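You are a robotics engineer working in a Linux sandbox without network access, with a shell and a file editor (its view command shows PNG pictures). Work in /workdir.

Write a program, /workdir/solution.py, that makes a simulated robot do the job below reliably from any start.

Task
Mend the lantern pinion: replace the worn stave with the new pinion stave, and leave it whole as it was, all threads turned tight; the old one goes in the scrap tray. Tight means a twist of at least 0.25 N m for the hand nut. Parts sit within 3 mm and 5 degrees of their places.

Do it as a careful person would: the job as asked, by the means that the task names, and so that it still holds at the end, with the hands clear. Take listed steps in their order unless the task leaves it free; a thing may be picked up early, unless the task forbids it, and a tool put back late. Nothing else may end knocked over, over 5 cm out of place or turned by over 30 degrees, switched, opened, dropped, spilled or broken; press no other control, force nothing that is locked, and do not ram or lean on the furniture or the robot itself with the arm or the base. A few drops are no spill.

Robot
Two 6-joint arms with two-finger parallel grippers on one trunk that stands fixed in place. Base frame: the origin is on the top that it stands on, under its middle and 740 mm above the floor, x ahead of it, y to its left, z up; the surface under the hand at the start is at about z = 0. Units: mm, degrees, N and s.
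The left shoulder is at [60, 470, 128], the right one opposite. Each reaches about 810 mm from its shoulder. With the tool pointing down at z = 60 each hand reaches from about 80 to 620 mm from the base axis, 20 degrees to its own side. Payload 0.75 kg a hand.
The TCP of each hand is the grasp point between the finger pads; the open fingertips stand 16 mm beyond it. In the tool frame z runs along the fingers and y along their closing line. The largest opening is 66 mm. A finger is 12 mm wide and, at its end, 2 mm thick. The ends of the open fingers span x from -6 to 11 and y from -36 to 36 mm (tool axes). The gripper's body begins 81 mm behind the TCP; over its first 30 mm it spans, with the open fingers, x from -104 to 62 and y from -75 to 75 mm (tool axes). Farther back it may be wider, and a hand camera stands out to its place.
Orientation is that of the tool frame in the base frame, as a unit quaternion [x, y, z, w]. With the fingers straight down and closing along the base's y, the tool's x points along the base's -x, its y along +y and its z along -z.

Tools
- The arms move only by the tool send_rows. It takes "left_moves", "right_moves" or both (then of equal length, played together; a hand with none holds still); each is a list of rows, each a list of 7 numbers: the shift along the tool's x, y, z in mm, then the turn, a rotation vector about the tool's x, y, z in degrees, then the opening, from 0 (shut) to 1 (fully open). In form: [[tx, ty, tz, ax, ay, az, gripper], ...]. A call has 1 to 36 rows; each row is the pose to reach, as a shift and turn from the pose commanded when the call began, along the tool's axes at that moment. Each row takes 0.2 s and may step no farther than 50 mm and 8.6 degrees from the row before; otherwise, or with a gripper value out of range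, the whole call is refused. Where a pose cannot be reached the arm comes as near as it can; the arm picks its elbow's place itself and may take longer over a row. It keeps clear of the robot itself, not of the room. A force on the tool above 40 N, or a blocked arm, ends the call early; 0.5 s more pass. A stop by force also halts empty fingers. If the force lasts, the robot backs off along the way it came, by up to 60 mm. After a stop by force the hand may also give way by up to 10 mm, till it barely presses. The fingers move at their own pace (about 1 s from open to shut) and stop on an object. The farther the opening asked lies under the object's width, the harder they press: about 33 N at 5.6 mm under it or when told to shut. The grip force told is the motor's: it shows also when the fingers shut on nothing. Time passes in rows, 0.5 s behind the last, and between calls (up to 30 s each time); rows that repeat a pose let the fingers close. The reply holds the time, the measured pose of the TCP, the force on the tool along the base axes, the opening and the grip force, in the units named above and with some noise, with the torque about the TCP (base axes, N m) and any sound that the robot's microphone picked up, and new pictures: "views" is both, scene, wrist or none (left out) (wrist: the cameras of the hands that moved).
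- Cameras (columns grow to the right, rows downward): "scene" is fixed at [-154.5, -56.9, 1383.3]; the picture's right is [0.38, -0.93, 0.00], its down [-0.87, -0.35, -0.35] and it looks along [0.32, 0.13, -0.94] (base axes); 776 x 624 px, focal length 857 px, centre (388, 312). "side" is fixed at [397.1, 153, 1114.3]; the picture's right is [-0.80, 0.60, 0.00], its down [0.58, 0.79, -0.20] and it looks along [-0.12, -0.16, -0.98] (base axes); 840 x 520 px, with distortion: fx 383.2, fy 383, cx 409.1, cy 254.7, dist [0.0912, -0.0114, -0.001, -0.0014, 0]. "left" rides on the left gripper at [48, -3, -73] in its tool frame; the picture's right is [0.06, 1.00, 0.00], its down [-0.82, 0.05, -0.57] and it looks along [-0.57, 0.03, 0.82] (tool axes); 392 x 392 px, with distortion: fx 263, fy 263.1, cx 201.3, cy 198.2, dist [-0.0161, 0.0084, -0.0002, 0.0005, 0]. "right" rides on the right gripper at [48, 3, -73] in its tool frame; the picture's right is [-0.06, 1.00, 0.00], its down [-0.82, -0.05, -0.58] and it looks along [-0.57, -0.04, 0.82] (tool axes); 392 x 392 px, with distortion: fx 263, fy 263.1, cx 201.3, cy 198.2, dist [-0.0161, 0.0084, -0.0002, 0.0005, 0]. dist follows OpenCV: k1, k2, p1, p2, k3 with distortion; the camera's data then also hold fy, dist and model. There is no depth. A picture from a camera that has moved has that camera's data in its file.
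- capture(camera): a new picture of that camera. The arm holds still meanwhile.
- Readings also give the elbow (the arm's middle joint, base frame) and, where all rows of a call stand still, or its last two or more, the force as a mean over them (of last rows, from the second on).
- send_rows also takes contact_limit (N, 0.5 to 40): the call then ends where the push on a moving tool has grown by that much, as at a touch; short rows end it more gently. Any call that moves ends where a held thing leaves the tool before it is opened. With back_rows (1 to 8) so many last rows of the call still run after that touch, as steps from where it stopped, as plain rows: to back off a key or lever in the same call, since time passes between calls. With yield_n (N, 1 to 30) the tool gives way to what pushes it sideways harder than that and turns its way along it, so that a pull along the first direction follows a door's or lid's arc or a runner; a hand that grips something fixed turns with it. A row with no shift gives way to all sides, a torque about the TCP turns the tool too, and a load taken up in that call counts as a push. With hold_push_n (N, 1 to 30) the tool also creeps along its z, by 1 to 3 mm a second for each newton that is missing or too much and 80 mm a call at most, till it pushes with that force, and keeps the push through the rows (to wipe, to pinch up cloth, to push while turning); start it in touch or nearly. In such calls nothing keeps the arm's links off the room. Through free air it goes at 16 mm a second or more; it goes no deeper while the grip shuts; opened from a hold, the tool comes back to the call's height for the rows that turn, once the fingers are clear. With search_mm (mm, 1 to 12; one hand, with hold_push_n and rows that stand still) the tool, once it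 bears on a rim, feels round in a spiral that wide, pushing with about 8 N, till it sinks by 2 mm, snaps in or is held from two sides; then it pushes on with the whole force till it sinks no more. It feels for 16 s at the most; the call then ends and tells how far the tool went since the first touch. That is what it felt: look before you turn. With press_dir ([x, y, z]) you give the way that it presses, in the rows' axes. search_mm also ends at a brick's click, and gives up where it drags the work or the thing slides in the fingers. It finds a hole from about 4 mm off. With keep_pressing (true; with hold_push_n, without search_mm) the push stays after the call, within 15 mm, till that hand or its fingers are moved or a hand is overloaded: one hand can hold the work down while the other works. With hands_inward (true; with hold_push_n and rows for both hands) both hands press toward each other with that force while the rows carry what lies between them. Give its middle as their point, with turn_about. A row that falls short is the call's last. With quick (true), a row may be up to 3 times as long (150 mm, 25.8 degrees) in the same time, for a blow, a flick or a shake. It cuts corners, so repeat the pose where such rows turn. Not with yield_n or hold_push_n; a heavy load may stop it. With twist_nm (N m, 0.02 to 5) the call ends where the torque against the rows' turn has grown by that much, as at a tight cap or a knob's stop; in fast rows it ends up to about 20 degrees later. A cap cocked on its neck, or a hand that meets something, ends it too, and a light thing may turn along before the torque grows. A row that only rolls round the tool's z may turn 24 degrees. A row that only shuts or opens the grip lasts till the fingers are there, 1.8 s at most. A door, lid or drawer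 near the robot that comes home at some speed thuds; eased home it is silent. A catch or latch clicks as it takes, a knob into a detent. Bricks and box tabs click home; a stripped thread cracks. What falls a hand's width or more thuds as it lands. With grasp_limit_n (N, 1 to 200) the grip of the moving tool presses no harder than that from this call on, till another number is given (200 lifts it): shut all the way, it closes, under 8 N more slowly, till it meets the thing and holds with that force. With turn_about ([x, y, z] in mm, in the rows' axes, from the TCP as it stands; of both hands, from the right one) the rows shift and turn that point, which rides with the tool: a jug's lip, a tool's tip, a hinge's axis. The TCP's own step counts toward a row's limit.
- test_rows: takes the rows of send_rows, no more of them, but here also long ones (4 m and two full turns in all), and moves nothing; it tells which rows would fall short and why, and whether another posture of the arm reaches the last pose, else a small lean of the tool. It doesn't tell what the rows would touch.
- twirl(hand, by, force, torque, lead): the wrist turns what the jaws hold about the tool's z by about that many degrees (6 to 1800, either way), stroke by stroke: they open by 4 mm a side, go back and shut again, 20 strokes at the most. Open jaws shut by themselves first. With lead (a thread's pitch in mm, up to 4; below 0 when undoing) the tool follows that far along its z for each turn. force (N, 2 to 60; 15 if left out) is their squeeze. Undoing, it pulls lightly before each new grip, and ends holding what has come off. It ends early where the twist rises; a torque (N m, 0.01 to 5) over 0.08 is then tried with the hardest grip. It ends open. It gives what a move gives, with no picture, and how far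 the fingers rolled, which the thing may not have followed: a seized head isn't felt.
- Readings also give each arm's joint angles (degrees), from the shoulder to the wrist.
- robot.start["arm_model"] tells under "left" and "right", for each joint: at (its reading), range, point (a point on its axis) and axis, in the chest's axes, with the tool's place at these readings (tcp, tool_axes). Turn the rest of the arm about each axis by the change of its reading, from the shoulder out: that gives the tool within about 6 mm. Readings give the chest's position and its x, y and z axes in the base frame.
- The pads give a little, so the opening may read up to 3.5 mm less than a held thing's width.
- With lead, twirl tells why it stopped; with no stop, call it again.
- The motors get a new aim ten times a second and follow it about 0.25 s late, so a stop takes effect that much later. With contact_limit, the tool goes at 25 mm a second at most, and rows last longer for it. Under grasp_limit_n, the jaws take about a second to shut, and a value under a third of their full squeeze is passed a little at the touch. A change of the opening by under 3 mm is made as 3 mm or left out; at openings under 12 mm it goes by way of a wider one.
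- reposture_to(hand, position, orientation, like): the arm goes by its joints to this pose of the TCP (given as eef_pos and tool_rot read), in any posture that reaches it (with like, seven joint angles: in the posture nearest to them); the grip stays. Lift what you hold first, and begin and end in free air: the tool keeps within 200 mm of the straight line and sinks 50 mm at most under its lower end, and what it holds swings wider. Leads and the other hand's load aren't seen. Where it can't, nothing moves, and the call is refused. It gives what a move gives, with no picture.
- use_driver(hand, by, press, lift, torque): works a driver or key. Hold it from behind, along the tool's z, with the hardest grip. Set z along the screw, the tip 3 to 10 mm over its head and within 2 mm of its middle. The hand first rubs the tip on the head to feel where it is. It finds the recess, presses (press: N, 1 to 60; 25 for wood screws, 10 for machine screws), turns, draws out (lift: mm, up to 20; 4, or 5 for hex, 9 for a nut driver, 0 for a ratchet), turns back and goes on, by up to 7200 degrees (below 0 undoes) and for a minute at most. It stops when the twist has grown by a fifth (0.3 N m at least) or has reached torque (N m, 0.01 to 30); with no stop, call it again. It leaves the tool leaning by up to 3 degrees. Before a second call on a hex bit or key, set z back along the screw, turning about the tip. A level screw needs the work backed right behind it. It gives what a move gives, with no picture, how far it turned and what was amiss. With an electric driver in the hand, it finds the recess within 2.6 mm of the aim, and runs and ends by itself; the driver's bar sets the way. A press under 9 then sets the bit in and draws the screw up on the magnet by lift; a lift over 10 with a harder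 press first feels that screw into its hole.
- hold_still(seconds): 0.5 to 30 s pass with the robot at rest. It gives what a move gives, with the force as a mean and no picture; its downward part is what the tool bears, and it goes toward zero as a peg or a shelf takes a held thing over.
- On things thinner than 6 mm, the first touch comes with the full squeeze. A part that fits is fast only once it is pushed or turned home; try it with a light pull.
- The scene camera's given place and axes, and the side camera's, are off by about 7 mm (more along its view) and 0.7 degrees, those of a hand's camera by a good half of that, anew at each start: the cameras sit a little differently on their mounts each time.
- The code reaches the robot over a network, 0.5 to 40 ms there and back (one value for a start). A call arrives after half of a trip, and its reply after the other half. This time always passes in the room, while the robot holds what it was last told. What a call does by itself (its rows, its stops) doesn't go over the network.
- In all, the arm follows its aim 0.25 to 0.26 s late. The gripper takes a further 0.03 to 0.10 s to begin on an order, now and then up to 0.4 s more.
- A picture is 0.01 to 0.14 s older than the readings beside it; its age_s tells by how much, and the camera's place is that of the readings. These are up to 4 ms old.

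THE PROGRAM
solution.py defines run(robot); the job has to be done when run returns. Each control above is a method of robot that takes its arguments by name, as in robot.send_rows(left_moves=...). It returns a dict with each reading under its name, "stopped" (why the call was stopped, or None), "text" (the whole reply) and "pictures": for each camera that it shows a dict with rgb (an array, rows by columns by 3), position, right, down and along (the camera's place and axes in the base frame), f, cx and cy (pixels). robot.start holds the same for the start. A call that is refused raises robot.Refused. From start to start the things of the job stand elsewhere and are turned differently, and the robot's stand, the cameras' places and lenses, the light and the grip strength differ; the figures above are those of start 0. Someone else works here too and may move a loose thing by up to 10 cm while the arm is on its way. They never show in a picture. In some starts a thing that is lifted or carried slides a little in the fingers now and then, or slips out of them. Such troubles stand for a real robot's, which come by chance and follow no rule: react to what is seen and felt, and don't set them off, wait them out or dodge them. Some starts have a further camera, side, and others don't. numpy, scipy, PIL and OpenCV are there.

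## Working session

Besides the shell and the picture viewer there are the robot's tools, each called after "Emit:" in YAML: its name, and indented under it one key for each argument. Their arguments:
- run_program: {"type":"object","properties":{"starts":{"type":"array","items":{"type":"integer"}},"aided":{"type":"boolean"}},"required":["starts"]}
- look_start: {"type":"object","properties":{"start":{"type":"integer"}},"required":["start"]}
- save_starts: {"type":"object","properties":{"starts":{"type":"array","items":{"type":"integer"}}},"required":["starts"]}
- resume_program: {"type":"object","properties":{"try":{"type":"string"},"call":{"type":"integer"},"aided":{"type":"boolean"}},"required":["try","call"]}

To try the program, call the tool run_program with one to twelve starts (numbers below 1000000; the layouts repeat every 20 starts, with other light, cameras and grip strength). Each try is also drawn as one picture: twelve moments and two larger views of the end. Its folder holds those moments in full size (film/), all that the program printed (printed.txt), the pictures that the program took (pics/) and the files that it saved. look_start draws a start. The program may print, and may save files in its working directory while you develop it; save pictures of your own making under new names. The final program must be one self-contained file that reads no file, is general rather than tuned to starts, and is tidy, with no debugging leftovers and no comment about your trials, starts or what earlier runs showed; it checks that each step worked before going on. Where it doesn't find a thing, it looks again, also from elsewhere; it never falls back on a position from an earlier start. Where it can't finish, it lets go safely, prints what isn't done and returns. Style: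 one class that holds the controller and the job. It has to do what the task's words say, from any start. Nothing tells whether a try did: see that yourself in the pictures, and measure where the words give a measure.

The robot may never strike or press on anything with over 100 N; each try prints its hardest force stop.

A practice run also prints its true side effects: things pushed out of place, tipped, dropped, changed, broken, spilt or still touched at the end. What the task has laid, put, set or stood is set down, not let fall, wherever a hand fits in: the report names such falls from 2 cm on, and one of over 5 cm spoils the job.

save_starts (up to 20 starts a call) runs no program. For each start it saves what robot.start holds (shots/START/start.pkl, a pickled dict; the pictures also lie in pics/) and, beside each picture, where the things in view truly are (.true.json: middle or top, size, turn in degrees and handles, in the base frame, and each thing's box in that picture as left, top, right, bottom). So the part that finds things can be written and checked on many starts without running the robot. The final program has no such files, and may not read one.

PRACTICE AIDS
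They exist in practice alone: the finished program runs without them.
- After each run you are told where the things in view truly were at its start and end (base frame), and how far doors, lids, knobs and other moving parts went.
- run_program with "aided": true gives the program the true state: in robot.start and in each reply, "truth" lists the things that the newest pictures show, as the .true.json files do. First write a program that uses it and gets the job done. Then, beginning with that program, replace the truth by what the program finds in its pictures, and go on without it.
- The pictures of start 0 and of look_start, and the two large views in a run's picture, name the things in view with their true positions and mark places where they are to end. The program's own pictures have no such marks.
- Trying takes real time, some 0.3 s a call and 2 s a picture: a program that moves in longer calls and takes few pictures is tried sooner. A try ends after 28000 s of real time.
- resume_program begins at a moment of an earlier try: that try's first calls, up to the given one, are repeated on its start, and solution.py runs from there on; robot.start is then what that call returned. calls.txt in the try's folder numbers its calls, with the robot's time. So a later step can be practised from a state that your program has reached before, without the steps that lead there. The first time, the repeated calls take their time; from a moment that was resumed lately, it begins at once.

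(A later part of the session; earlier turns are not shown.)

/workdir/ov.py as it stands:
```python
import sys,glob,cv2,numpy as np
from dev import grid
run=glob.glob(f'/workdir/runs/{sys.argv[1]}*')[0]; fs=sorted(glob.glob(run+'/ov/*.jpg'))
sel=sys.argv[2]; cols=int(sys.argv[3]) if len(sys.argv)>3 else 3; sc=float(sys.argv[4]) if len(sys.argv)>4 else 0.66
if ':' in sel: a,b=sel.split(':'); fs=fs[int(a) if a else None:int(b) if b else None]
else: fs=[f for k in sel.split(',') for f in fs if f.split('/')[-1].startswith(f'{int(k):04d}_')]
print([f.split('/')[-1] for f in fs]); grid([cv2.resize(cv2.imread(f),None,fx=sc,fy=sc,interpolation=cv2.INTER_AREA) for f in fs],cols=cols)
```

```bash
cd /workdir; ls; wc -l src/*.py harness.py dev.py ov.py solution.py; cat src/a_geo.py src/b_vis.py
```

```text
__pycache__
bundle.pkl
bundle.py
calib_model.py
caltest.py
chk.py
dev.py
err.pkl
err1.py
err2.py
fing1.py
fing2.py
fing3.py
harness.py
kin.py
lagfit.py
montage.py
old
ov.py
pics
plot.py
probe4.py
runs
shots
sid.py
sid2.py
sid3.py
sid4.py
solution.py
src
start0
view
   84 src/a_geo.py
  297 src/b_vis.py
   42 src/c_parts.py
  151 src/d_arm.py
  182 src/e_job.py
   32 harness.py
   23 dev.py
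    7 ov.py
   23 solution.py
  841 total
from types import SimpleNamespace as Record

import cv2
import numpy as np
from scipy.spatial.transform import Rotation

cv2.setNumThreads(1)

UP = np.array([0.0, 0.0, 1.0])
NONE = np.zeros(3)
Trouble = RuntimeError


# ---------------------------------------------------------------- poses (4 x 4, mm)

def unit(v):
    v = np.asarray(v, float)
    return v / (np.linalg.norm(v, axis=-1, keepdims=True) + 1e-12)


def skew(v):
    return np.array([[0, -v[2], v[1]], [v[2], 0, -v[0]], [-v[1], v[0], 0.0]])


def turn(rotvec):
    return cv2.Rodrigues(np.asarray(rotvec, float))[0]


def rotvec(R):
    return Rotation.from_matrix(R).as_rotvec()


def pose(p=NONE, R=None):
    T = np.eye(4)
    T[:3, 3] = p
    if R is not None:
        T[:3, :3] = R
    return T


def upright(x, y, z, yaw=0.0):
    return pose([x, y, z], turn(UP * yaw))


def inv(T):
    return pose(-T[:3, :3].T @ T[:3, 3], T[:3, :3].T)


def apply(T, points):
    return np.asarray(points, float) @ T[:3, :3].T + T[:3, 3]


def step(d):
    """The pose for a shift and a rotation vector."""
    return pose(d[:3], turn(d[3:]))


def gap(A, B):
    """Shift and rotation vector that lead from A to B, in A's axes."""
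    D = inv(A) @ B
    return np.r_[D[:3, 3], rotvec(D[:3, :3])]


def adjoint(T):
    R = T[:3, :3]
    return np.block([[R, skew(T[:3, 3]) @ R], [np.zeros((3, 3)), R]])


def yaw_of(T):
    return np.arctan2(T[1, 0], T[0, 0])


def tilt_of(T):
    """Degrees between a pose's z and the vertical."""
    return np.degrees(np.arccos(min(1.0, abs(T[2, 2]))))


def wrap(angle, period=2 * np.pi):
    return (angle + period / 2) % period - period / 2


def spread(mm, degrees):
    """Standard deviations of a pose as a 6 x 6 factor; each argument is one number or three."""
    return np.diag(np.r_[np.ones(3) * mm, np.radians(np.ones(3) * degrees)])
# ---------------------------------------------------------------- shapes

# How the colour changes across an edge, from outside to inside.
DARK = np.array([-0.6, -0.4, 0.0])
LIGHT = -DARK
WARM = np.array([1.0, -0.6, -0.4])
RED = np.array([1.0, -1.0, 0.0])
ANY = NONE


def edge(points, tangents, key, radius=0.0, front=NONE, back=NONE, tag=0):
    """Rows of edge points: place, tangent (the inside lies to its left), radius of rounding, colour
    key, a face that must be turned to the camera, one that must be turned away, and a tag."""
    rows = np.zeros((len(points), 17))
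    rows[:, 0:3], rows[:, 3:6], rows[:, 6] = points, unit(tangents), radius
    rows[:, 7:10], rows[:, 10:13], rows[:, 13:16], rows[:, 16] = key, front, back, tag
    return rows


def line(a, b, n, key, **more):
    a, b = np.asarray(a, float), np.asarray(b, float)
    return edge(a + np.outer((np.arange(n) + 0.5) / n, b - a), b - a, key, **more)


def spokes(n, start=0.5):
    a = (np.arange(n) + start) * 2 * np.pi / n
    return np.c_[np.cos(a), np.sin(a), np.zeros(n)]


def ring(centre, r, n, key, side=0, face=UP, **more):
    """A level circle; side 1 keeps the half whose wall is seen and -1 the other half."""
    out = spokes(n)
    return edge(np.asarray(centre) + r * out, np.cross(face, out), key, front=face, back=-side * out, **more)


def foot(centre, r, n, key, face=UP, **more):
    """The far end of a round wall, where the wall is seen."""
    out = spokes(n)
    return edge(np.asarray(centre) + r * out, np.cross(face, out), key, front=out, back=-face, **more)


def sides(z0, z1, r, n, key, **more):
    """The outline of an upright cylinder."""
    return np.vstack([line(UP * z0, UP * z1, n, key, radius=r, **more), line(UP * z1, UP * z0, n, key, radius=r, **more)])


def block(x, y, hx, hy, z0, z1, pitch, key, radius=0.0, crease=None, feet=True, tag=0):
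    """The outline of a box with rounded edges, and the creases of its top."""
    corners = np.array([[1, -1], [1, 1], [-1, 1], [-1, -1], [1, -1]]) * [hx - radius, hy - radius] + [x, y]
    top, low, rows = UP * (z1 - radius), UP * (z0 + radius), []
    for a, b in zip(corners, corners[1:]):
        along = unit(np.r_[b - a, 0])
        out = np.cross(along, UP)
        a, b = np.r_[a, 0] + 2 * along, np.r_[b, 0] - 2 * along
        n = max(2, round(np.linalg.norm(b - a) / pitch))
        rows.append(line(a + top, b + top, n, key, radius=radius, front=UP, back=out, tag=tag))
        if feet:
            rows.append(line(a + low, b + low, n, key, radius=radius, front=out, tag=tag + 1))
        if crease is not None:
            rows.append(line(a + top, b + top, n, crease, front=UP, back=-out, tag=tag + 2))
    return np.vstack(rows)


def cylinder(z0, z1, r):
    return np.eye(4), z0, z1, r, None


def box(x, y, z0, z1, hx, hy):
    return pose([x, y, 0]), z0, z1, hx, hy


def shape(edges=(), solids=()):
    return Record(edges=np.vstack([np.zeros((0, 17)), *edges]), solids=list(solids))


def placed(thing, T, edges=True):
    """The shape as it stands at T; without its edges it only hides other things."""
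    rows = thing.edges.copy() if edges else thing.edges[:0].copy()
    rows[:, 0:3] = apply(T, rows[:, 0:3])
    for k in (3, 10, 13):
        rows[:, k:k + 3] = rows[:, k:k + 3] @ T[:3, :3].T
    return shape([rows], [(T @ solid[0], *solid[1:]) for solid in thing.solids])


def joined(things):
    return shape([thing.edges for thing in things], [solid for thing in things for solid in thing.solids])


def outline(thing, eye):
    """The edge points as they lie for a camera at eye, and which of them face it."""
    e = thing.edges
    d = e[:, 0:3] - eye
    across = d - np.sum(d * e[:, 3:6], 1, keepdims=True) * e[:, 3:6]
    s = np.minimum(e[:, 6:7] / np.linalg.norm(across, axis=1, keepdims=True), 1)
    points = e[:, 0:3] + e[:, 6:7] * (unit(np.cross(d, e[:, 3:6])) * np.sqrt(1 - s * s) - s * unit(across))
    return points, (np.sum(d * e[:, 10:13], 1) <= 0) & (np.sum(d * e[:, 13:16], 1) >= 0)


def hidden(solids, eye, points, grow):
    """Which points lie behind the solids, grown by so much, for a camera at eye."""
    behind = np.zeros(len(points), bool)
    for T, z0, z1, a, b in solids:
        o, d = (eye - T[:3, 3]) @ T[:3, :3], (points - eye) @ T[:3, :3]
        d = np.where(np.abs(d) < 1e-9, 1e-9, d)
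        ends = (np.array([z0 - grow, z1 + grow]) - o[2]) / d[:, 2:3]
        first, last = np.maximum(ends.min(1), 0), np.minimum(ends.max(1), 1)
        if b is None:
            A, B = np.sum(d[:, :2] ** 2, 1), d[:, :2] @ o[:2]
            root = np.sqrt(np.maximum(B * B - A * (o[:2] @ o[:2] - (a + grow) ** 2), 0))
            first, last = np.maximum(first, (-B - root) / A), np.minimum(last, (-B + root) / A)
        else:
            for k, half in enumerate((a + grow, b + grow)):
                ends = (np.array([-half, half]) - o[k]) / d[:, k:k + 1]
                first, last = np.maximum(first, ends.min(1)), np.minimum(last, ends.max(1))
        behind |= first < last
    return behind


def clearance(solids, points):
    """The least distance of the points from the solids; below 0 if one lies inside."""
    least = np.inf
    for T, z0, z1, a, b in solids:
        p = (points - T[:3, 3]) @ T[:3, :3]
        level = np.hypot(p[:, :1], p[:, 1:2]) - a if b is None else np.abs(p[:, :2]) - [a, b]
        d = np.c_[level, np.maximum(z0 - p[:, 2], p[:, 2] - z1)]
        least = min(least, np.min(np.linalg.norm(np.maximum(d, 0), axis=1) + np.minimum(d.max(1), 0)))
    return least


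# ---------------------------------------------------------------- pictures

def picture(data):
    rgb = np.asarray(data["rgb"])
    axes = np.array([data["right"], data["down"], data["along"]], float).T
    return Record(rgb=rgb, image=cv2.GaussianBlur(rgb.astype(np.float32), (0, 0), 0.7),
                  size=np.array(rgb.shape[1::-1]), f=np.array([data["f"], data.get("fy", data["f"])], float),
                  centre=np.array([data["cx"], data["cy"]], float) - 0.5,
                  dist=np.array(data.get("dist", np.zeros(5)), float),
                  eye=pose(data["position"], Rotation.from_matrix(axes).as_matrix()),
                  blind=np.zeros(rgb.shape[:2], np.uint8), slopes={})


def project(pic, points):
    """Pixels of points that are given in the camera's frame."""
    xy = points[..., :2] / np.maximum(points[..., 2:], 1.0)
    k1, k2, p1, p2, k3 = pic.dist
    x, y = xy[..., 0], xy[..., 1]
    r2 = np.minimum(x * x + y * y, 3.0)
    g = 1 + r2 * (k1 + r2 * (k2 + r2 * k3))
    bent = np.stack([x * g + 2 * p1 * x * y + p2 * (r2 + 2 * x * x),
                     y * g + p1 * (r2 + 2 * y * y) + 2 * p2 * x * y], -1)
    return bent * pic.f + pic.centre


def spot(pic, pixels, z):
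    """Where the rays through these pixels come down to the height z."""
    K = np.array([[pic.f[0], 0, pic.centre[0]], [0, pic.f[1], pic.centre[1]], [0, 0, 1]])
    xy = cv2.undistortPoints(np.asarray(pixels, float).reshape(-1, 1, 2), K, pic.dist).reshape(-1, 2)
    rays = np.c_[xy, np.ones(len(xy))] @ pic.eye[:3, :3].T
    return pic.eye[:3, 3] + rays * (z - pic.eye[2, 3]) / np.minimum(rays[:, 2:], -1e-3)


def shows(pic, pixels, margin=3):
    at = np.round(pixels).astype(int)
    inside = ((at >= margin) & (at < pic.size - margin)).all(-1)
    at = np.clip(at, 0, pic.size - 1)
    return inside & (pic.blind[at[..., 1], at[..., 0]] == 0)


def sample(pic, pixels):
    pixels = np.asarray(pixels, np.float32)
    out = cv2.remap(pic.image, pixels.reshape(len(pixels), -1, 2), None, cv2.INTER_LINEAR,
                    borderMode=cv2.BORDER_REPLICATE)
    return out.reshape(pixels.shape[:-1] + (3,))


def lay(pic, thing, T, others=(), clip=True):
    """The edge points in sight of a shape at T: their numbers, places in the shape, pixels and outward
    normals. others are solids, in the same frame as T, that may stand in the way."""
    view = inv(pic.eye) @ T
    eye = inv(view)[:3, 3]
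    points, ok = outline(thing, eye)
    ahead = apply(view, points)
    pixels = project(pic, ahead)
    ok &= ahead[:, 2] > 15
    if clip:
        ok &= shows(pic, pixels)
    index = np.flatnonzero(ok)
    index = index[~hidden(thing.solids, eye, points[index], -0.8)]
    index = index[~hidden(others, pic.eye[:3, 3], apply(T, points[index]), -0.4)]
    along = unit(project(pic, ahead[index] + 0.1 * thing.edges[index, 3:6] @ view[:3, :3].T) - pixels[index])
    return index, points[index], pixels[index], np.c_[-along[:, 1], along[:, 0]]


def crossings(pic, pixels, normals, keys, reach):
    """Up to three edges along each normal: how far out they lie and how strong they are."""
    offsets = np.arange(-reach - 1.5, reach + 1.51, 0.5)
    along = np.c_[normals[:, 1], -normals[:, 0]]
    grid = pixels[:, None] + offsets[None, :, None] * normals[:, None]
    colour = sum(sample(pic, grid + s * along[:, None]) for s in (-1, 0, 1)) / 3
    change = (colour[:, :-4] - colour[:, 4:]) / 2
    keyed = np.einsum("nkc,nc->nk", change, keys)
    slope = np.where(keys.any(1)[:, None], keyed, np.linalg.norm(change, axis=2) / 1.7)
    left, mid, right = slope[:, :-2], slope[:, 1:-1], slope[:, 2:]
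    level = 0.03 * colour[:, 3:-3].max(2) + 1.0
    strength = np.where((mid > left) & (mid >= right), mid / level, 0)
    place = offsets[3:-3] + 0.25 * (left - right) / np.minimum(left - 2 * mid + right, -1e-6)
    best = np.argsort(-strength, 1)[:, :3]
    return np.take_along_axis(place, best, 1), np.take_along_axis(strength, best, 1)


def fit(pic, thing, T, doubt, others=(), reaches=(5, 3, 2), start=None):
    """Moves a shape from T (or from start, near it) onto the picture's edges, within the doubt, a 6 x k
    factor in its own axes. Tells its pose, what the edges say of that pose, and how many agree."""
    moved = np.zeros(doubt.shape[1]) if start is None else start
    here, back = T @ step(doubt @ moved), inv(pic.eye)
    for reach in reaches:
        index, points, pixels, normals = lay(pic, thing, here, others)
        if len(index) < 6:
            return Record(T=T, info=np.zeros((6, 6)), pull=np.zeros(6), seen=len(index), good=0, share=0.0, strain=0.0)
        places, strengths = crossings(pic, pixels, normals, thing.edges[index, 7:10], reach)
        trust = np.where(strengths > 0.6, strengths / (strengths + 1.5), 0)
        for width in (0.8 * reach, 0.5 * reach, 0.4 * reach):
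            view = back @ here
            ahead = apply(view, points)
            miss = places - np.sum((project(pic, ahead) - pixels) * normals, 1)[:, None]
            weight = trust / (1 + (miss / width) ** 2) ** 2
            pick = weight.argmax(1)[:, None]
            miss, weight = np.take_along_axis(miss, pick, 1)[:, 0], np.take_along_axis(weight, pick, 1)[:, 0]
            n = normals * pic.f / ahead[:, 2:]
            push = np.c_[n, -np.sum(n * ahead[:, :2], 1) / ahead[:, 2]] @ view[:3, :3]
            J = np.c_[push, np.cross(points, push)]
            weight = weight / (0.35 * reach) ** 2
            info, pull = J.T @ (J * weight[:, None]), J.T @ (miss * weight)
            change = np.linalg.solve(doubt.T @ info @ doubt + np.eye(len(moved)), doubt.T @ pull - moved)
            moved = moved + change
            here = T @ step(doubt @ moved)
            pull = pull - info @ doubt @ change
    good = (np.abs(miss) < 1.0) & (weight > 0)
    pic.last = (index, points, pixels, normals, np.take_along_axis(places, pick, 1)[:, 0], weight, miss)  # DEV
    return Record(T=here, info=info, pull=pull, seen=len(index), good=int(good.sum()), share=good.mean(),
                  strain=np.linalg.norm(moved))


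def agreement(pic, pixels, normals, keys, blur):
    """For edge points (one row for each trial), how well each lies on an edge of its kind: 0 to 1."""
    if blur not in pic.slopes:
        soft = cv2.GaussianBlur(pic.image, (0, 0), blur)
        level = (0.03 * soft.max(2, keepdims=True) + 1.0) / (0.6 + 0.5 * blur)
        pic.slopes[blur] = np.concatenate([cv2.Sobel(soft, -1, 1, 0, ksize=1) / 2 / level,
                                           cv2.Sobel(soft, -1, 0, 1, ksize=1) / 2 / level], 2)
    at = np.clip(np.round(pixels).astype(int), 0, pic.size - 1)
    g = pic.slopes[blur][at[..., 1], at[..., 0]]
    nx, ny = normals[..., 0:1].astype(np.float32), normals[..., 1:2].astype(np.float32)
    across, along = -(g[..., :3] * nx + g[..., 3:] * ny), g[..., :3] * ny - g[..., 3:] * nx
    keyed, keys = keys.any(1), keys.astype(np.float32)
    a = np.where(keyed, np.sum(across * keys, -1), np.linalg.norm(across, axis=-1) / 1.7)
    b = np.where(keyed, np.abs(np.sum(along * keys, -1)), np.linalg.norm(along, axis=-1) / 1.7)
    a = np.maximum(a - b, 0)
    return a / (a + 1.5) * shows(pic, pixels)


def settle(pic, points, pixels, T, doubt):
    """How far along the doubt a shape has to go from T to bring these points to these pixels."""
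    view, moved = inv(pic.eye) @ T, np.zeros(doubt.shape[1])
    for _ in range(3):
        here = project(pic, apply(view @ step(doubt @ moved), points))
        J = np.stack([(project(pic, apply(view @ step(doubt @ (moved + 0.01 * e)), points)) - here).ravel() * 100
                      for e in np.eye(len(moved))], 1)
        weight = 2.0 / len(points)
        moved += np.linalg.solve(weight * J.T @ J + np.eye(len(moved)), weight * J.T @ (pixels - here).ravel() - moved)
    return moved


def search(pic, thing, T, doubt, reach, others=(), keep=4, rolls=(0,), scales=(1,)):
    """Like fit, but first tries the shape up to reach pixels away from where T puts it."""
    index, points, pixels, normals = lay(pic, thing, T, others, clip=False)
    near = (np.abs(pixels - pic.centre) < pic.centre + reach).all(1)
    chosen = np.flatnonzero(near)[::max(1, int(near.sum()) // 160)]
    if len(chosen) < 6:
        return fit(pic, thing, T, doubt, others)
    points, pixels, normals = points[chosen], pixels[chosen], normals[chosen]
    keys, middle = thing.edges[index[chosen], 7:10], pixels.mean(0)
    span = np.arange(-reach, reach + 1, 3.0)
    shifts = np.stack(np.meshgrid(span, span), -1).reshape(-1, 1, 2)
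    trials = []
    for roll in rolls:
        R = turn(UP * np.radians(roll))[:2, :2]
        for scale in scales:
            moved = (pixels - middle) @ R.T * scale + middle + shifts
            score = agreement(pic, moved, normals @ R.T, keys, 1.8).sum(1)
            grid = score.reshape(len(span), -1).astype(np.float32)
            peaks = np.flatnonzero(grid >= cv2.dilate(grid, np.ones((3, 3))))
            trials += [(score[k], moved[k]) for k in peaks[np.argsort(-score[peaks])[:keep]]]
    trials.sort(key=lambda trial: -trial[0])
    fits = [fit(pic, thing, T, doubt, others, start=settle(pic, points, goal, T, doubt)) for _, goal in trials[:keep]]
    return max(fits + [fit(pic, thing, T, doubt, others)], key=lambda found: found.good)
```

```bash
cd /workdir; cat src/c_parts.py src/d_arm.py
```

```text
# ---------------------------------------------------------------- the things (each about its own foot)

BOARD_TOP = 12.0
PITCH_RADIUS = 41.1
SOCKETS = PITCH_RADIUS * spokes(6) + UP * 61.0
HOLDER_HOLES = np.array([[10.0, -205.1, BOARD_TOP], [10.0, -255.1, BOARD_TOP]]
                        + [[100.0, -280.4 + 50.1 * k, BOARD_TOP] for k in range(-2, 3)])

STAND = shape(
    [block(0, 0, 75, 85, BOARD_TOP, 46.2, 6, WARM, radius=3.2, tag=1),
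     *[ring([58.1 * a, 68.1 * b, 48], 5.6, 12, DARK, tag=4) for a in (-1, 1) for b in (-1, 1)],
     ring(UP * 71, 57.8, 64, LIGHT, side=1, tag=5), foot(UP * 62.4, 58.6, 64, DARK, tag=7)],
    [box(0, 0, BOARD_TOP, 45.5, 74.5, 84.5), cylinder(46, 60, 48), cylinder(60, 74, 57.5), cylinder(74, 206, 8)])
BOARD = shape(
    [block(10, -230.1, 16.9, 42.1, BOARD_TOP, 23.4, 8, WARM, crease=LIGHT, feet=False, tag=20),
     block(100, -280.4, 17.1, 117.2, BOARD_TOP, 23.4, 10, WARM, crease=LIGHT, feet=False, tag=24),
     *[ring([x, y, 23.4], 6.2, 10, DARK, tag=27) for x, y, _ in HOLDER_HOLES],
     block(54.3, 0, 174, 468, 0, BOARD_TOP, 20, -WARM, feet=False, tag=28)],
    [box(10, -230.1, BOARD_TOP, 23.4, 16.9, 42.1), box(100, -280.4, BOARD_TOP, 23.4, 17.1, 117.2)])
DISC = shape(
    [ring(UP * 14.3, 58.2, 80, LIGHT, side=1, tag=8), ring(UP * 14.3, 58.2, 80, WARM, side=-1, tag=9),
     foot(UP * 2.4, 58.3, 48, DARK, tag=10),
     *[ring([x, y, 14.3], 6.25, 14, DARK, tag=11) for x, y, _ in SOCKETS],
     foot(UP * 14.3, 18.8, 32, DARK, tag=12), sides(16, 32, 18.8, 4, DARK, tag=13)],
    [cylinder(0, 14, 58), cylinder(14, 34, 19)])
WASHER = shape([ring(UP * 8, 22, 40, ANY, tag=30), foot(NONE, 22, 40, ANY, tag=31)], [cylinder(0, 8, 22)])
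NUT = shape([], [cylinder(0, 4, 12), cylinder(4, 18, 20)])
CAP = shape([sides(1, 14, 11, 6, RED, tag=14), ring(UP * 14.4, 11, 24, RED, side=-1, tag=15), foot(NONE, 11, 24, RED, tag=16)],
            [cylinder(0, 20, 11)])
STAVE = shape([sides(14, 72, 8.5, 12, ANY, tag=40)], [cylinder(0, 86, 6), cylinder(13, 73, 8.5)])
TRAY = shape([], [box(0, 0, 0, 32, 55, 75)])


def fingers(width):
    """The fingers' edges as the hand's camera sees them, in the tool's frame."""
    rows = []
    for side in (1, -1):
        for a, b, n in (([-1.4, 0, 16], [7.4, 0, 16], 6), ([-18.4, 4.6, -30], [-2.3, 0.1, 14.6], 24),
                        ([8.3, 2.5, 14.6], [15.4, 17.6, -20], 20)):
            a, b = (np.array([a, b]) + [0, width / 2, 0]) * [1, side, 1]
            rows.append(line(b, a, n, DARK) if side > 0 else line(a, b, n, DARK))
    return shape(rows)
# ---------------------------------------------------------------- an arm's geometry

JOINTS = [0, 1, 3, 4, 5, 6]
# What is unknown of an arm: joint offsets, joint sag, place of its foot, seat of its camera.
ARM_DOUBT = np.r_[np.radians([2, 1.2, 1.2, 3.5, 3.5, 3.5] + [0.5] * 6), 15, 15, 3, [4.5] * 3, np.radians([0.4] * 3)]
ARM_REST = np.r_[0.4, 0.4, 0.5, np.radians([0.1] * 3)]
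SIGHT_FLOOR = np.r_[0.15, 0.15, 0.2, np.radians([0.08] * 3)]


def reading(reply, hand):
    return pose(reply[hand + "_eef_pos"], Rotation.from_quat(reply[hand + "_tool_rot"]).as_matrix())


def new_arm(start, hand):
    told = start["arm_model"][hand]
    chest = pose(start["chest position"], Rotation.from_matrix(np.array(start["chest axes"]).T).as_matrix())
    mount = inv(reading(start, hand)) @ picture(start["pictures"][hand]).eye
    return Record(hand=hand, at=np.radians(told["at"])[JOINTS], range=np.radians(told["range"])[JOINTS],
                  points=apply(chest, np.array(told["point"])[JOINTS]),
                  axes=unit(np.array(told["axis"])[JOINTS]) @ chest[:3, :3].T,
                  tool=chest @ pose(told["tcp"], Rotation.from_matrix(np.array(told["tool_axes"]).T).as_matrix()),
                  mount=mount, errors=np.zeros(len(ARM_DOUBT)), errors_cov=np.diag(ARM_DOUBT ** 2),
                  sights=[], finger_sights=[], weights=np.zeros((0, 6)), held=None)


def chain(arm, q):
    """The tool's pose at joint angles q, and the joints' points and axes."""
    T, points, axes = np.eye(4), np.zeros((6, 3)), np.zeros((6, 3))
    for j in range(6):
        points[j], axes[j] = apply(T, arm.points[j]), T[:3, :3] @ arm.axes[j]
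        R = turn(arm.axes[j] * (q[j] - arm.at[j]))
        T = T @ pose(arm.points[j] - R @ arm.points[j], R)
    return T @ arm.tool, points, axes


def jacobian(T, points, axes):
    """Shift and turn of the tool, in its own axes, for a turn of each joint."""
    return np.vstack([(np.cross(axes, T[:3, 3] - points) @ T[:3, :3]).T, (axes @ T[:3, :3]).T])


def model(arm, q):
    """The tool's pose at the read angles q with the errors known so far, and how it changes with them."""
    T, points, axes = chain(arm, q)
    ends = np.vstack([points, T[:3, 3]])
    weight = np.array([axes[j] @ np.cross(UP, ends[j + 1:].mean(0) - points[j]) for j in range(6)]) / 300
    T, points, axes = chain(arm, q + arm.errors[:6] + arm.errors[6:12] * weight)
    J = jacobian(T, points, axes)
    T[:3, 3] += arm.errors[12:15]
    return T, np.c_[J, J * weight, np.vstack([T[:3, :3].T, np.zeros((3, 3))]), np.zeros((6, 6))]


def camera_seat(arm):
    return arm.mount @ step(arm.errors[15:])


def likeness(arm, q):
    """How near the posture q is to that of each sight: 0 to 1."""
    apart = (np.array([sight.q for sight in arm.sights]).reshape(-1, 6) - q) / np.radians([20, 20, 35, 25, 35, 70])
    d = np.sqrt(3) * np.linalg.norm(apart, axis=1)
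    return (1 + d) * np.exp(-d)


def true_pose(arm, q):
    return model(arm, q)[0] @ step(likeness(arm, q) @ arm.weights)


def camera_doubt(arm, q):
    """A 6 x 6 factor of what is unknown of the camera's pose at q, in the tool's axes."""
    J = model(arm, q)[1]
    J[:, 15:] = adjoint(camera_seat(arm))
    return np.linalg.cholesky(J @ arm.errors_cov @ J.T + np.diag((1.5 * ARM_REST) ** 2))


def calibrate(arm):
    """Finds the arm's errors from all sights; what is left over is kept for postures near each sight."""
    n = len(arm.sights)
    near = np.array([likeness(arm, sight.q) for sight in arm.sights]).reshape(n, n)
    for _ in range(3 if n < 4 else 1):
        seat = camera_seat(arm)
        across = adjoint(seat)
        info, pull = np.diag(ARM_DOUBT ** -2.0), -arm.errors / ARM_DOUBT ** 2
        for sight in arm.finger_sights:
            sure = np.linalg.inv(sight.cov)
            info[15:, 15:] += across.T @ sure @ across
            pull[15:] += across.T @ sure @ gap(np.eye(4), sight.eye @ inv(seat))
        J, miss = np.zeros((6 * n, len(ARM_DOUBT))), np.zeros(6 * n)
        noise = np.kron(near, np.diag(ARM_REST ** 2))
        for k, sight in enumerate(arm.sights):
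            rows = slice(6 * k, 6 * k + 6)
            T, J[rows] = model(arm, sight.q)
            J[rows, 15:], miss[rows] = across, gap(T, sight.eye @ inv(seat))
            noise[rows, rows] += sight.cov
        solved = np.linalg.solve(noise, np.c_[J, miss]) if n else np.zeros((0, len(ARM_DOUBT) + 1))
        arm.errors_cov = np.linalg.inv(info + J.T @ solved[:, :-1])
        change = arm.errors_cov @ (pull + J.T @ solved[:, -1])
        arm.errors = arm.errors + change
        arm.weights = (solved[:, -1] - solved[:, :-1] @ change).reshape(n, 6) * ARM_REST ** 2


def sight_of(found, T, tool, eye, q):
    """What a fit of a shape that truly stands at T tells of the camera's pose; tool and eye are as they
    were taken to be."""
    into = adjoint(inv(found.T) @ tool)
    loose = np.diag(np.r_[[20.0] * 3, np.radians([8.0] * 3)] ** -2)
    cov = np.linalg.inv(into.T @ found.info @ into + loose)
    rest = tool @ step(-cov @ into.T @ found.pull) @ inv(tool)
    return Record(q=q, eye=T @ inv(found.T) @ rest @ eye, cov=2 * cov + np.diag(SIGHT_FLOOR ** 2))


def angles_for(arm, goal, q, truly=True):
    """Joint angles near q that bring the tool to goal (truly, or as read), or None if there are none."""
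    q = np.array(q)
    weigh = np.r_[1, 1, 1, 200, 200, 200]
    for _ in range(40):
        if truly:
            T, J = model(arm, q)
            T, J = T @ step(likeness(arm, q) @ arm.weights), J[:, :6]
        else:
            T, points, axes = chain(arm, q)
            J = jacobian(T, points, axes)
        miss, J = gap(T, goal) * weigh, J * weigh[:, None]
        if np.abs(miss).max() < 0.02:
            return q
        change = np.linalg.solve(J.T @ J + 25 * np.eye(6), J.T @ miss)
        q = np.clip(q + change * min(1, 0.5 / np.abs(change).max()), *arm.range.T)
    return None


def read_angles(arm, reply):
    """The joint angles of a reply, sharpened by its pose of the tool."""
    q = np.radians(reply[arm.hand + "_joint angles"])[JOINTS]
    T, points, axes = chain(arm, q)
    weigh = np.r_[[1 / 0.1] * 3, [1 / 0.001] * 3]
    J = jacobian(T, points, axes) * weigh[:, None]
    return q + np.linalg.solve(J.T @ J + np.eye(6) / np.radians(0.06) ** 2, J.T @ (gap(T, reading(reply, arm.hand)) * weigh))


def blind_fingers(pic, tool, width):
    """Marks what the fingers hide of a hand's picture."""
    view = inv(pic.eye) @ tool
    finger = [[-2.4, -0.6, 16.8], [8.8, -0.6, 16.8], [8.8, 2.6, 16.8], [21, 29, -43], [21, 5, -43], [-31, 7, -62], [-31, 40, -62]]
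    slide = [[20, 14, -27], [20, 70, -27], [26, 70, -40], [26, 14, -40], [-31, 70, -62], [-31, 14, -62]]
    for side in (1, -1):
        for corners in (finger, slide):
            pixels = project(pic, apply(view, (np.array(corners) + [0, width / 2, 0]) * [1, side, 1]))
            cv2.fillConvexPoly(pic.blind, cv2.convexHull(np.round(pixels).astype(np.int32)), 1)


def tool_at(point, yaw, lean=0.0):
    """The tool pointing down at a point, its camera looking toward yaw, its tip leaning that way."""
    return pose(point, turn(UP * yaw) @ turn([0, np.pi - lean, 0]))
```

```bash
cd /workdir; cat src/e_job.py harness.py dev.py ov.py solution.py
```

```text
# ---------------------------------------------------------------- the robot at its job

FULL_OPENING = 66.0
PAD_MIDDLE = 3.0
# How far each joint may rest from its command, and where it does on average.
LAG_LOW, LAG_HIGH = np.radians([[-0.5, -0.7, -1.0, -0.7, -0.7, -0.5], [0.5, 2.5, 1.0, 0.7, 0.7, 0.5]])
LAG_MEAN = np.radians([0, 0.8, 0, 0, 0, 0])


class PinionMender:
    def __init__(self, robot):
        self.robot = robot
        self.arms = {hand: new_arm(robot.start, hand) for hand in ("left", "right")}
        for arm in self.arms.values():
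            arm.q = read_angles(arm, robot.start)
            arm.command = reading(robot.start, arm.hand)
            arm.opening = FULL_OPENING
        self.take_in(robot.start)
        self.stand = None
        self.parts = {}

    def note(self, *words):  # DEV
        pass  # DEV

    def keep(self, name, pic, items):  # DEV
        pass  # DEV

    # ------------------------------------------------------------ talking to the robot

    def call(self, control, **arguments):
        reply = getattr(self.robot, control)(**arguments)
        self.take_in(reply)
        return reply

    def take_in(self, reply):
        self.reply = reply
        for arm in self.arms.values():
            if arm.hand + "_eef_pos" not in reply:
                continue
            arm.q = read_angles(arm, reply)
            arm.width, arm.squeeze = reply[arm.hand + "_grip_width"], reply[arm.hand + "_grip_force"]
            arm.force = np.array(reply[arm.hand + "_contact_force"], float)
            aim = angles_for(arm, arm.command, arm.q - LAG_MEAN, truly=False)
            lag = LAG_MEAN if aim is None else arm.q - aim
            if aim is None or (lag < LAG_LOW).any() or (lag > LAG_HIGH).any():
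                arm.command = chain(arm, arm.q - np.clip(lag, LAG_LOW, LAG_HIGH))[0]

    def tool(self, arm):
        return true_pose(arm, arm.q)

    def send(self, arm, commands, opening=None, views="none", **options):
        """Plays a list of commanded poses; tells why it was stopped, if it was."""
        if opening is not None:
            arm.opening = float(np.clip(opening, 0, FULL_OPENING))
        for first in range(0, len(commands), 36):
            part = commands[first:first + 36]
            rows = [gap(arm.command, T) for T in part]
            rows = [[*map(float, row[:3]), *map(float, np.degrees(row[3:])), arm.opening / FULL_OPENING] for row in rows]
            arm.command = part[-1]
            last = first + 36 >= len(commands)
            reply = self.call("send_rows", **{arm.hand + "_moves": rows}, views=views if last else "none", **options)
            if reply["stopped"]:
                self.note("stopped:", reply["stopped"])
                return reply["stopped"]
        return None

    # ------------------------------------------------------------ moving

    def course(self, arm, goals, pace):
        """Commands that lead through these true poses in straight lines, pace mm for each row."""
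        commands, q, here = [], arm.q, arm.command
        for goal in goals:
            ahead = angles_for(arm, goal, q)
            if ahead is None:
                raise Trouble(f"the {arm.hand} hand can't reach {np.round(goal[:3, 3])}")
            there = chain(arm, ahead - LAG_MEAN)[0]
            swing = np.degrees(np.abs(ahead - q).max() + np.linalg.norm(gap(here, there)[3:])) / 2
            n = int(np.ceil(max(np.linalg.norm(there[:3, 3] - here[:3, 3]) / pace, swing / min(5.0, pace / 3), 1)))
            offset = rotvec(chain(arm, q - LAG_MEAN)[0][:3, :3].T @ here[:3, :3])
            for s in np.arange(1, n + 1) / n:
                R = chain(arm, q + s * (ahead - q) - LAG_MEAN)[0][:3, :3] @ turn(offset * (1 - s))
                commands.append(pose(here[:3, 3] + s * (there[:3, 3] - here[:3, 3]), R))
            q, here = ahead, there
        return commands

    def move(self, arm, goals, opening=None, pace=25.0, look=False):
        commands = self.course(arm, goals, pace)
        stopped = self.send(arm, commands + commands[-1:] * 2, opening, views="wrist" if look else "none")
        return self.look(arm, fresh=False) if look and not stopped else stopped

    def nudged(self, arm, shift, twist=NONE):
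        """The command moved on by a shift and a rotation vector that are given in true axes."""
        R = self.tool(arm)[:3, :3]
        return arm.command @ step(np.r_[np.asarray(shift) @ R, np.asarray(twist) @ R])

    def miss(self, arm, goal):
        tool = self.tool(arm)
        return goal[:3, 3] - tool[:3, 3], rotvec(goal[:3, :3] @ tool[:3, :3].T)

    def steer(self, arm, goal, within=0.6, height=1.5, stride=3.0, rounds=50, onto=False, **options):
        """Brings the tool to a true pose in small corrected steps, going down only while it is on
        line. Tells whether it got there."""
        stuck, last = 0, None
        for _ in range(rounds):
            shift, twist = self.miss(arm, goal)
            aside, askew = np.hypot(*shift[:2]), np.degrees(np.linalg.norm(twist))
            self.note("  steer", shift.round(1), np.degrees(twist).round(1), arm.force)
            if onto and shift[2] > -height or aside < within and abs(shift[2]) < height and askew < 1.2:
                return True
            if last is not None and last[1] and abs(last[0] - shift[2]) < 0.25:
                stuck += last[1]
            elif last is not None and last[1]:
                stuck = 0
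            if stuck > 14:
                return False
            rise = np.clip(0.55 * shift[2], -stride, stride) if abs(shift[2]) > 0.5 * height else 0.0
            if onto:
                rise = min(rise, -1.0)
            if aside > 2.5 * within and rise < 0:
                rise = 0.0
            side = np.where(np.abs(shift[:2]) > 0.4 * within, 0.8 * shift[:2], 0)
            twist = np.where(np.abs(twist) > np.radians(0.7), 0.6 * twist, 0)
            last = shift[2], abs(rise)
            if self.send(arm, [self.nudged(arm, np.r_[np.clip(side, -8, 8), rise], np.clip(twist, -0.06, 0.06))], **options):
                return False
        return False

    def grip(self, arm, opening, views="none", **options):
        return self.send(arm, [arm.command] * 2, opening, views, **options)

    # ------------------------------------------------------------ seeing

    def scenery(self, without=()):
        """What stands where it was built, in the stand's frame, and the solids of all else that is known."""
        back = inv(self.stand)
        known = [part for part in self.parts.values() if part.T is not None and not any(part is p for p in without)]
        fixed = joined([STAND, BOARD] + [placed(part.shape, back @ part.T, part.landmark) for part in known])
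        held = [placed(arm.held.shape, self.tool(arm) @ arm.held.in_hand, False) for arm in self.arms.values() if arm.held]
        return fixed, joined(held).solids

    def hand_picture(self, arm, fresh):
        if fresh:
            self.send(arm, [arm.command], views="wrist")
        pic = picture(self.reply["pictures"][arm.hand])
        self.seat(arm, pic)
        return pic

    def seat(self, arm, pic):
        tool = self.tool(arm)
        pic.eye = tool @ camera_seat(arm)
        pic.blind[:] = 0
        blind_fingers(pic, tool, arm.width)

    def see_fingers(self, arm, data):
        """Learns from the fingers in a hand's picture how its camera is seated."""
        pic = picture(data)
        pic.eye = camera_seat(arm)
        doubt = adjoint(pic.eye) @ np.linalg.cholesky(arm.errors_cov[15:, 15:] + spread(0.3, 0.05) ** 2)
        found = search(pic, fingers(arm.width), np.eye(4), doubt, 36, scales=(0.88, 0.94, 1, 1.06, 1.12))
        self.note("fingers", arm.hand, found.good, found.seen)
        if found.share > 0.7:
            arm.finger_sights.append(sight_of(found, np.eye(4), np.eye(4), pic.eye, None))
            calibrate(arm)

    def look(self, arm, fresh=True):
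        """Takes a hand's picture and learns from the stand in it where the hand truly is."""
        pic = self.hand_picture(arm, fresh)
        fixed, held = self.scenery()
        tool = self.tool(arm)
        doubt = adjoint(inv(self.stand) @ tool) @ camera_doubt(arm, arm.q)
        if len(arm.sights) == 0:
            found = search(pic, fixed, self.stand, doubt, 54, held, rolls=(-5, 0, 5), scales=(0.92, 1, 1.08))
        else:
            found = search(pic, fixed, self.stand, doubt, 12 if len(arm.sights) < 4 else 3, held)
        pic.sure = found.good >= 40 and found.share > 0.6
        if pic.sure:
            arm.sights.append(sight_of(found, self.stand, tool, pic.eye, arm.q))
            calibrate(arm)
            self.seat(arm, pic)
        self.note("look", arm.hand, found.good, found.seen, "moved", gap(tool, self.tool(arm))[:3].round(2), "strain", round(found.strain, 1))
        self.keep("look", pic, [(fixed, self.stand, held)])
        return pic
"""dev harness: logging, overlays, checkpoints"""
from dev import *
import traceback
class Dev(PinionMender):
    calls=0; nk=0; logf=None; pics=True
    def note(self,*w):
        with open('log.txt','a') as f: f.write(f"[{self.calls} {self.reply.get('t',0):.0f}s] "+' '.join(str(x) for x in w)+'\n')
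    def keep(self,name,pic,items):
        os.makedirs('ov',exist_ok=True); self.nk+=1
        cv2.imwrite(f'ov/{self.calls:04d}_{self.nk:03d}_{name}.jpg',overlay(pic,items,2,text=f'{self.calls} {name}'),[1,92])
        pickle.dump((dict(rgb=pic.rgb,f=pic.f,centre=pic.centre,dist=pic.dist,eye=pic.eye,blind=pic.blind),
            {k:(p.T,getattr(p,'in_hand',None)) for k,p in self.parts.items()},self.stand,{h:(self.tool(a),a.width) for h,a in self.arms.items()}),open(f'ov/{self.calls:04d}_{self.nk:03d}_{name}.pkl','wb'))
    def call(self,control,**a):
        self.calls+=1
        r=super().call(control,**a)
        if r.get('truth') and r.get('pictures'): self.truth=r['truth']
        if control not in('send_rows','capture','hold_still') or r['stopped'] or 'hold_push_n' in a or 'sound' in r['text']:
            self.note(control,{k:v for k,v in a.items() if 'moves' not in k},' | '.join(l for l in r['text'].split('\n') if not any(x in l for x in('_eef','_tool_rot','joint','elbow','chest','moment'))))
        return r
    def mark(self,name):
        d={k:v for k,v in self.__dict__.items() if k!='robot'}
        pickle.dump(d,open(f'mark_{name}.pkl','wb')); self.note('MARK',name,'call',self.calls); print('MARK',name,self.calls)
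    @classmethod
    def load(cls,robot,path):
        s=cls.__new__(cls); s.__dict__.update(pickle.load(open(path,'rb'))); s.robot=robot; s.refresh(); return s
    def refresh(self):
        for p in self.parts.values(): p.shape=globals()[p.kind]
    def true_of(self,name):
        return [(t['centre'],t.get('yaw'),t.get('tilt')) for t in getattr(self,'truth',[]) if t['name']==name and 'centre' in t]
def repic(d):
    pic=picture(dict(rgb=d['rgb'],f=d['f'][0],fy=d['f'][1],cx=d['centre'][0]+.5,cy=d['centre'][1]+.5,dist=d['dist'],position=d['eye'][:3,3],right=d['eye'][:3,0],down=d['eye'][:3,1],along=d['eye'][:3,2]))
    pic.blind=d['blind']; return pic
import sys,pickle,glob,json,time,os
for _f in sorted(glob.glob('/workdir/src/[a-z]_*.py')): exec(compile(open(_f).read(),_f,'exec'))
np.set_printoptions(precision=2,suppress=True,linewidth=200)
def overlay(pic,items,scale=2.5,crop=None,text=None,blind=False):
    rgb=pic.rgb.copy()
    if blind: rgb[pic.blind>0,2]=np.maximum(rgb[pic.blind>0,2],110)
    im=cv2.resize(rgb,None,fx=scale,fy=scale,interpolation=cv2.INTER_CUBIC)[:,:,::-1].copy()
    cols=[(0,255,0),(255,0,255),(255,255,0),(0,255,255),(0,0,255)]
    for k,it in enumerate(items):
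        idx,pts,px,nr=lay(pic,it[0],it[1],it[2] if len(it)>2 else ())
        for p in px: cv2.circle(im,tuple(np.round(((p+0.5)*scale-0.5)*16).astype(int)),int(16*1.1),cols[k%5],-1,cv2.LINE_AA,4)
    if crop is not None:
        a=[int(c*scale) for c in crop]; im=im[max(a[1],0):a[3],max(a[0],0):a[2]].copy()
    if text: cv2.putText(im,text,(4,14),0,0.5,(0,255,255),1,cv2.LINE_AA)
    return im
def grid(ims,out='/workdir/view/m.png',cols=3):
    h=max(i.shape[0] for i in ims); w=max(i.shape[1] for i in ims); rows=(len(ims)+cols-1)//cols
    W=np.zeros((rows*h,cols*w,3),np.uint8)
    for k,i in enumerate(ims): W[(k//cols)*h:(k//cols)*h+i.shape[0],(k%cols)*w:(k%cols)*w+i.shape[1]]=i
    cv2.imwrite(out,W)
def stand_true(i):
    t=json.load(open(f'/workdir/shots/{i%20}/pics/000_scene.true.json'))
    c=[x for x in t['things'] if x['name']=='top disc'][0]['centre']; return upright(c[0],c[1],0)
import sys,glob,cv2,numpy as np
from dev import grid
run=glob.glob(f'/workdir/runs/{sys.argv[1]}*')[0]; fs=sorted(glob.glob(run+'/ov/*.jpg'))
sel=sys.argv[2]; cols=int(sys.argv[3]) if len(sys.argv)>3 else 3; sc=float(sys.argv[4]) if len(sys.argv)>4 else 0.66
if ':' in sel: a,b=sel.split(':'); fs=fs[int(a) if a else None:int(b) if b else None]
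else: fs=[f for k in sel.split(',') for f in fs if f.split('/')[-1].startswith(f'{int(k):04d}_')]
print([f.split('/')[-1] for f in fs]); grid([cv2.resize(cv2.imread(f),None,fx=sc,fy=sc,interpolation=cv2.INTER_AREA) for f in fs],cols=cols)
import sys; sys.path.insert(0,'/workdir')
from harness import *
def run(robot):
    s=Dev.load(robot,'/workdir/runs/008_start0/mark_cap2.pkl'); W=s.stand; P=s.parts
    arm,obs=s.arms['right'],s.arms['left']; C=W[:3,3]
    def head(a,p=C): d=p-a.points[1]; return np.arctan2(d[1],d[0]),unit(np.r_[d[:2],0])
    y,d=head(arm)
    G=lambda z,x=PAD_MIDDLE: tool_at(C+d*x+UP*z,y)
    cap=P['cap']; cap.in_hand=inv(G(214.8))@cap.T; cap.T=None; arm.held=cap
    s.look(arm)
    p=C+[-80,-160,0]; y2,d2=head(arm,p)
    s.move(arm,[tool_at(p+UP*240,y2),tool_at(p+UP*60,y2)],look=True)
    s.note(s.steer(arm,tool_at(p+UP*30.5,y2),within=3,height=0.5,onto=True)); s.look(arm)
    s.grip(arm,40); cap.T=s.tool(arm)@cap.in_hand; arm.held=None; cap.landmark=False; s.look(arm)
    s.move(arm,[tool_at(p+UP*70,y2)],look=True); s.note(s.true_of('thread cap'),cap.T[:3,3])
    s.move(arm,[tool_at(p+UP*240,y2),G(250,-30)],opening=54,look=True)
    s.move(arm,[G(250,0),G(232,0)],look=True)
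    s.note(s.steer(arm,G(197,0))); s.look(arm); s.look(obs)
    s.mark('nut0')
    r=s.call('twirl',hand='right',by=-360,lead=-2.0); s.note(s.miss(arm,G(197,0)),arm.width); arm.opening=arm.width; s.look(arm); s.look(obs); s.note(s.true_of('hand nut'))
    s.mark('nut1')
    r=s.call('twirl',hand='right',by=-720,lead=-2.0); s.note(s.miss(arm,G(197,0)),arm.width); arm.opening=arm.width; s.look(arm); s.look(obs); s.note(s.true_of('hand nut'))
    s.mark('nut2')
```

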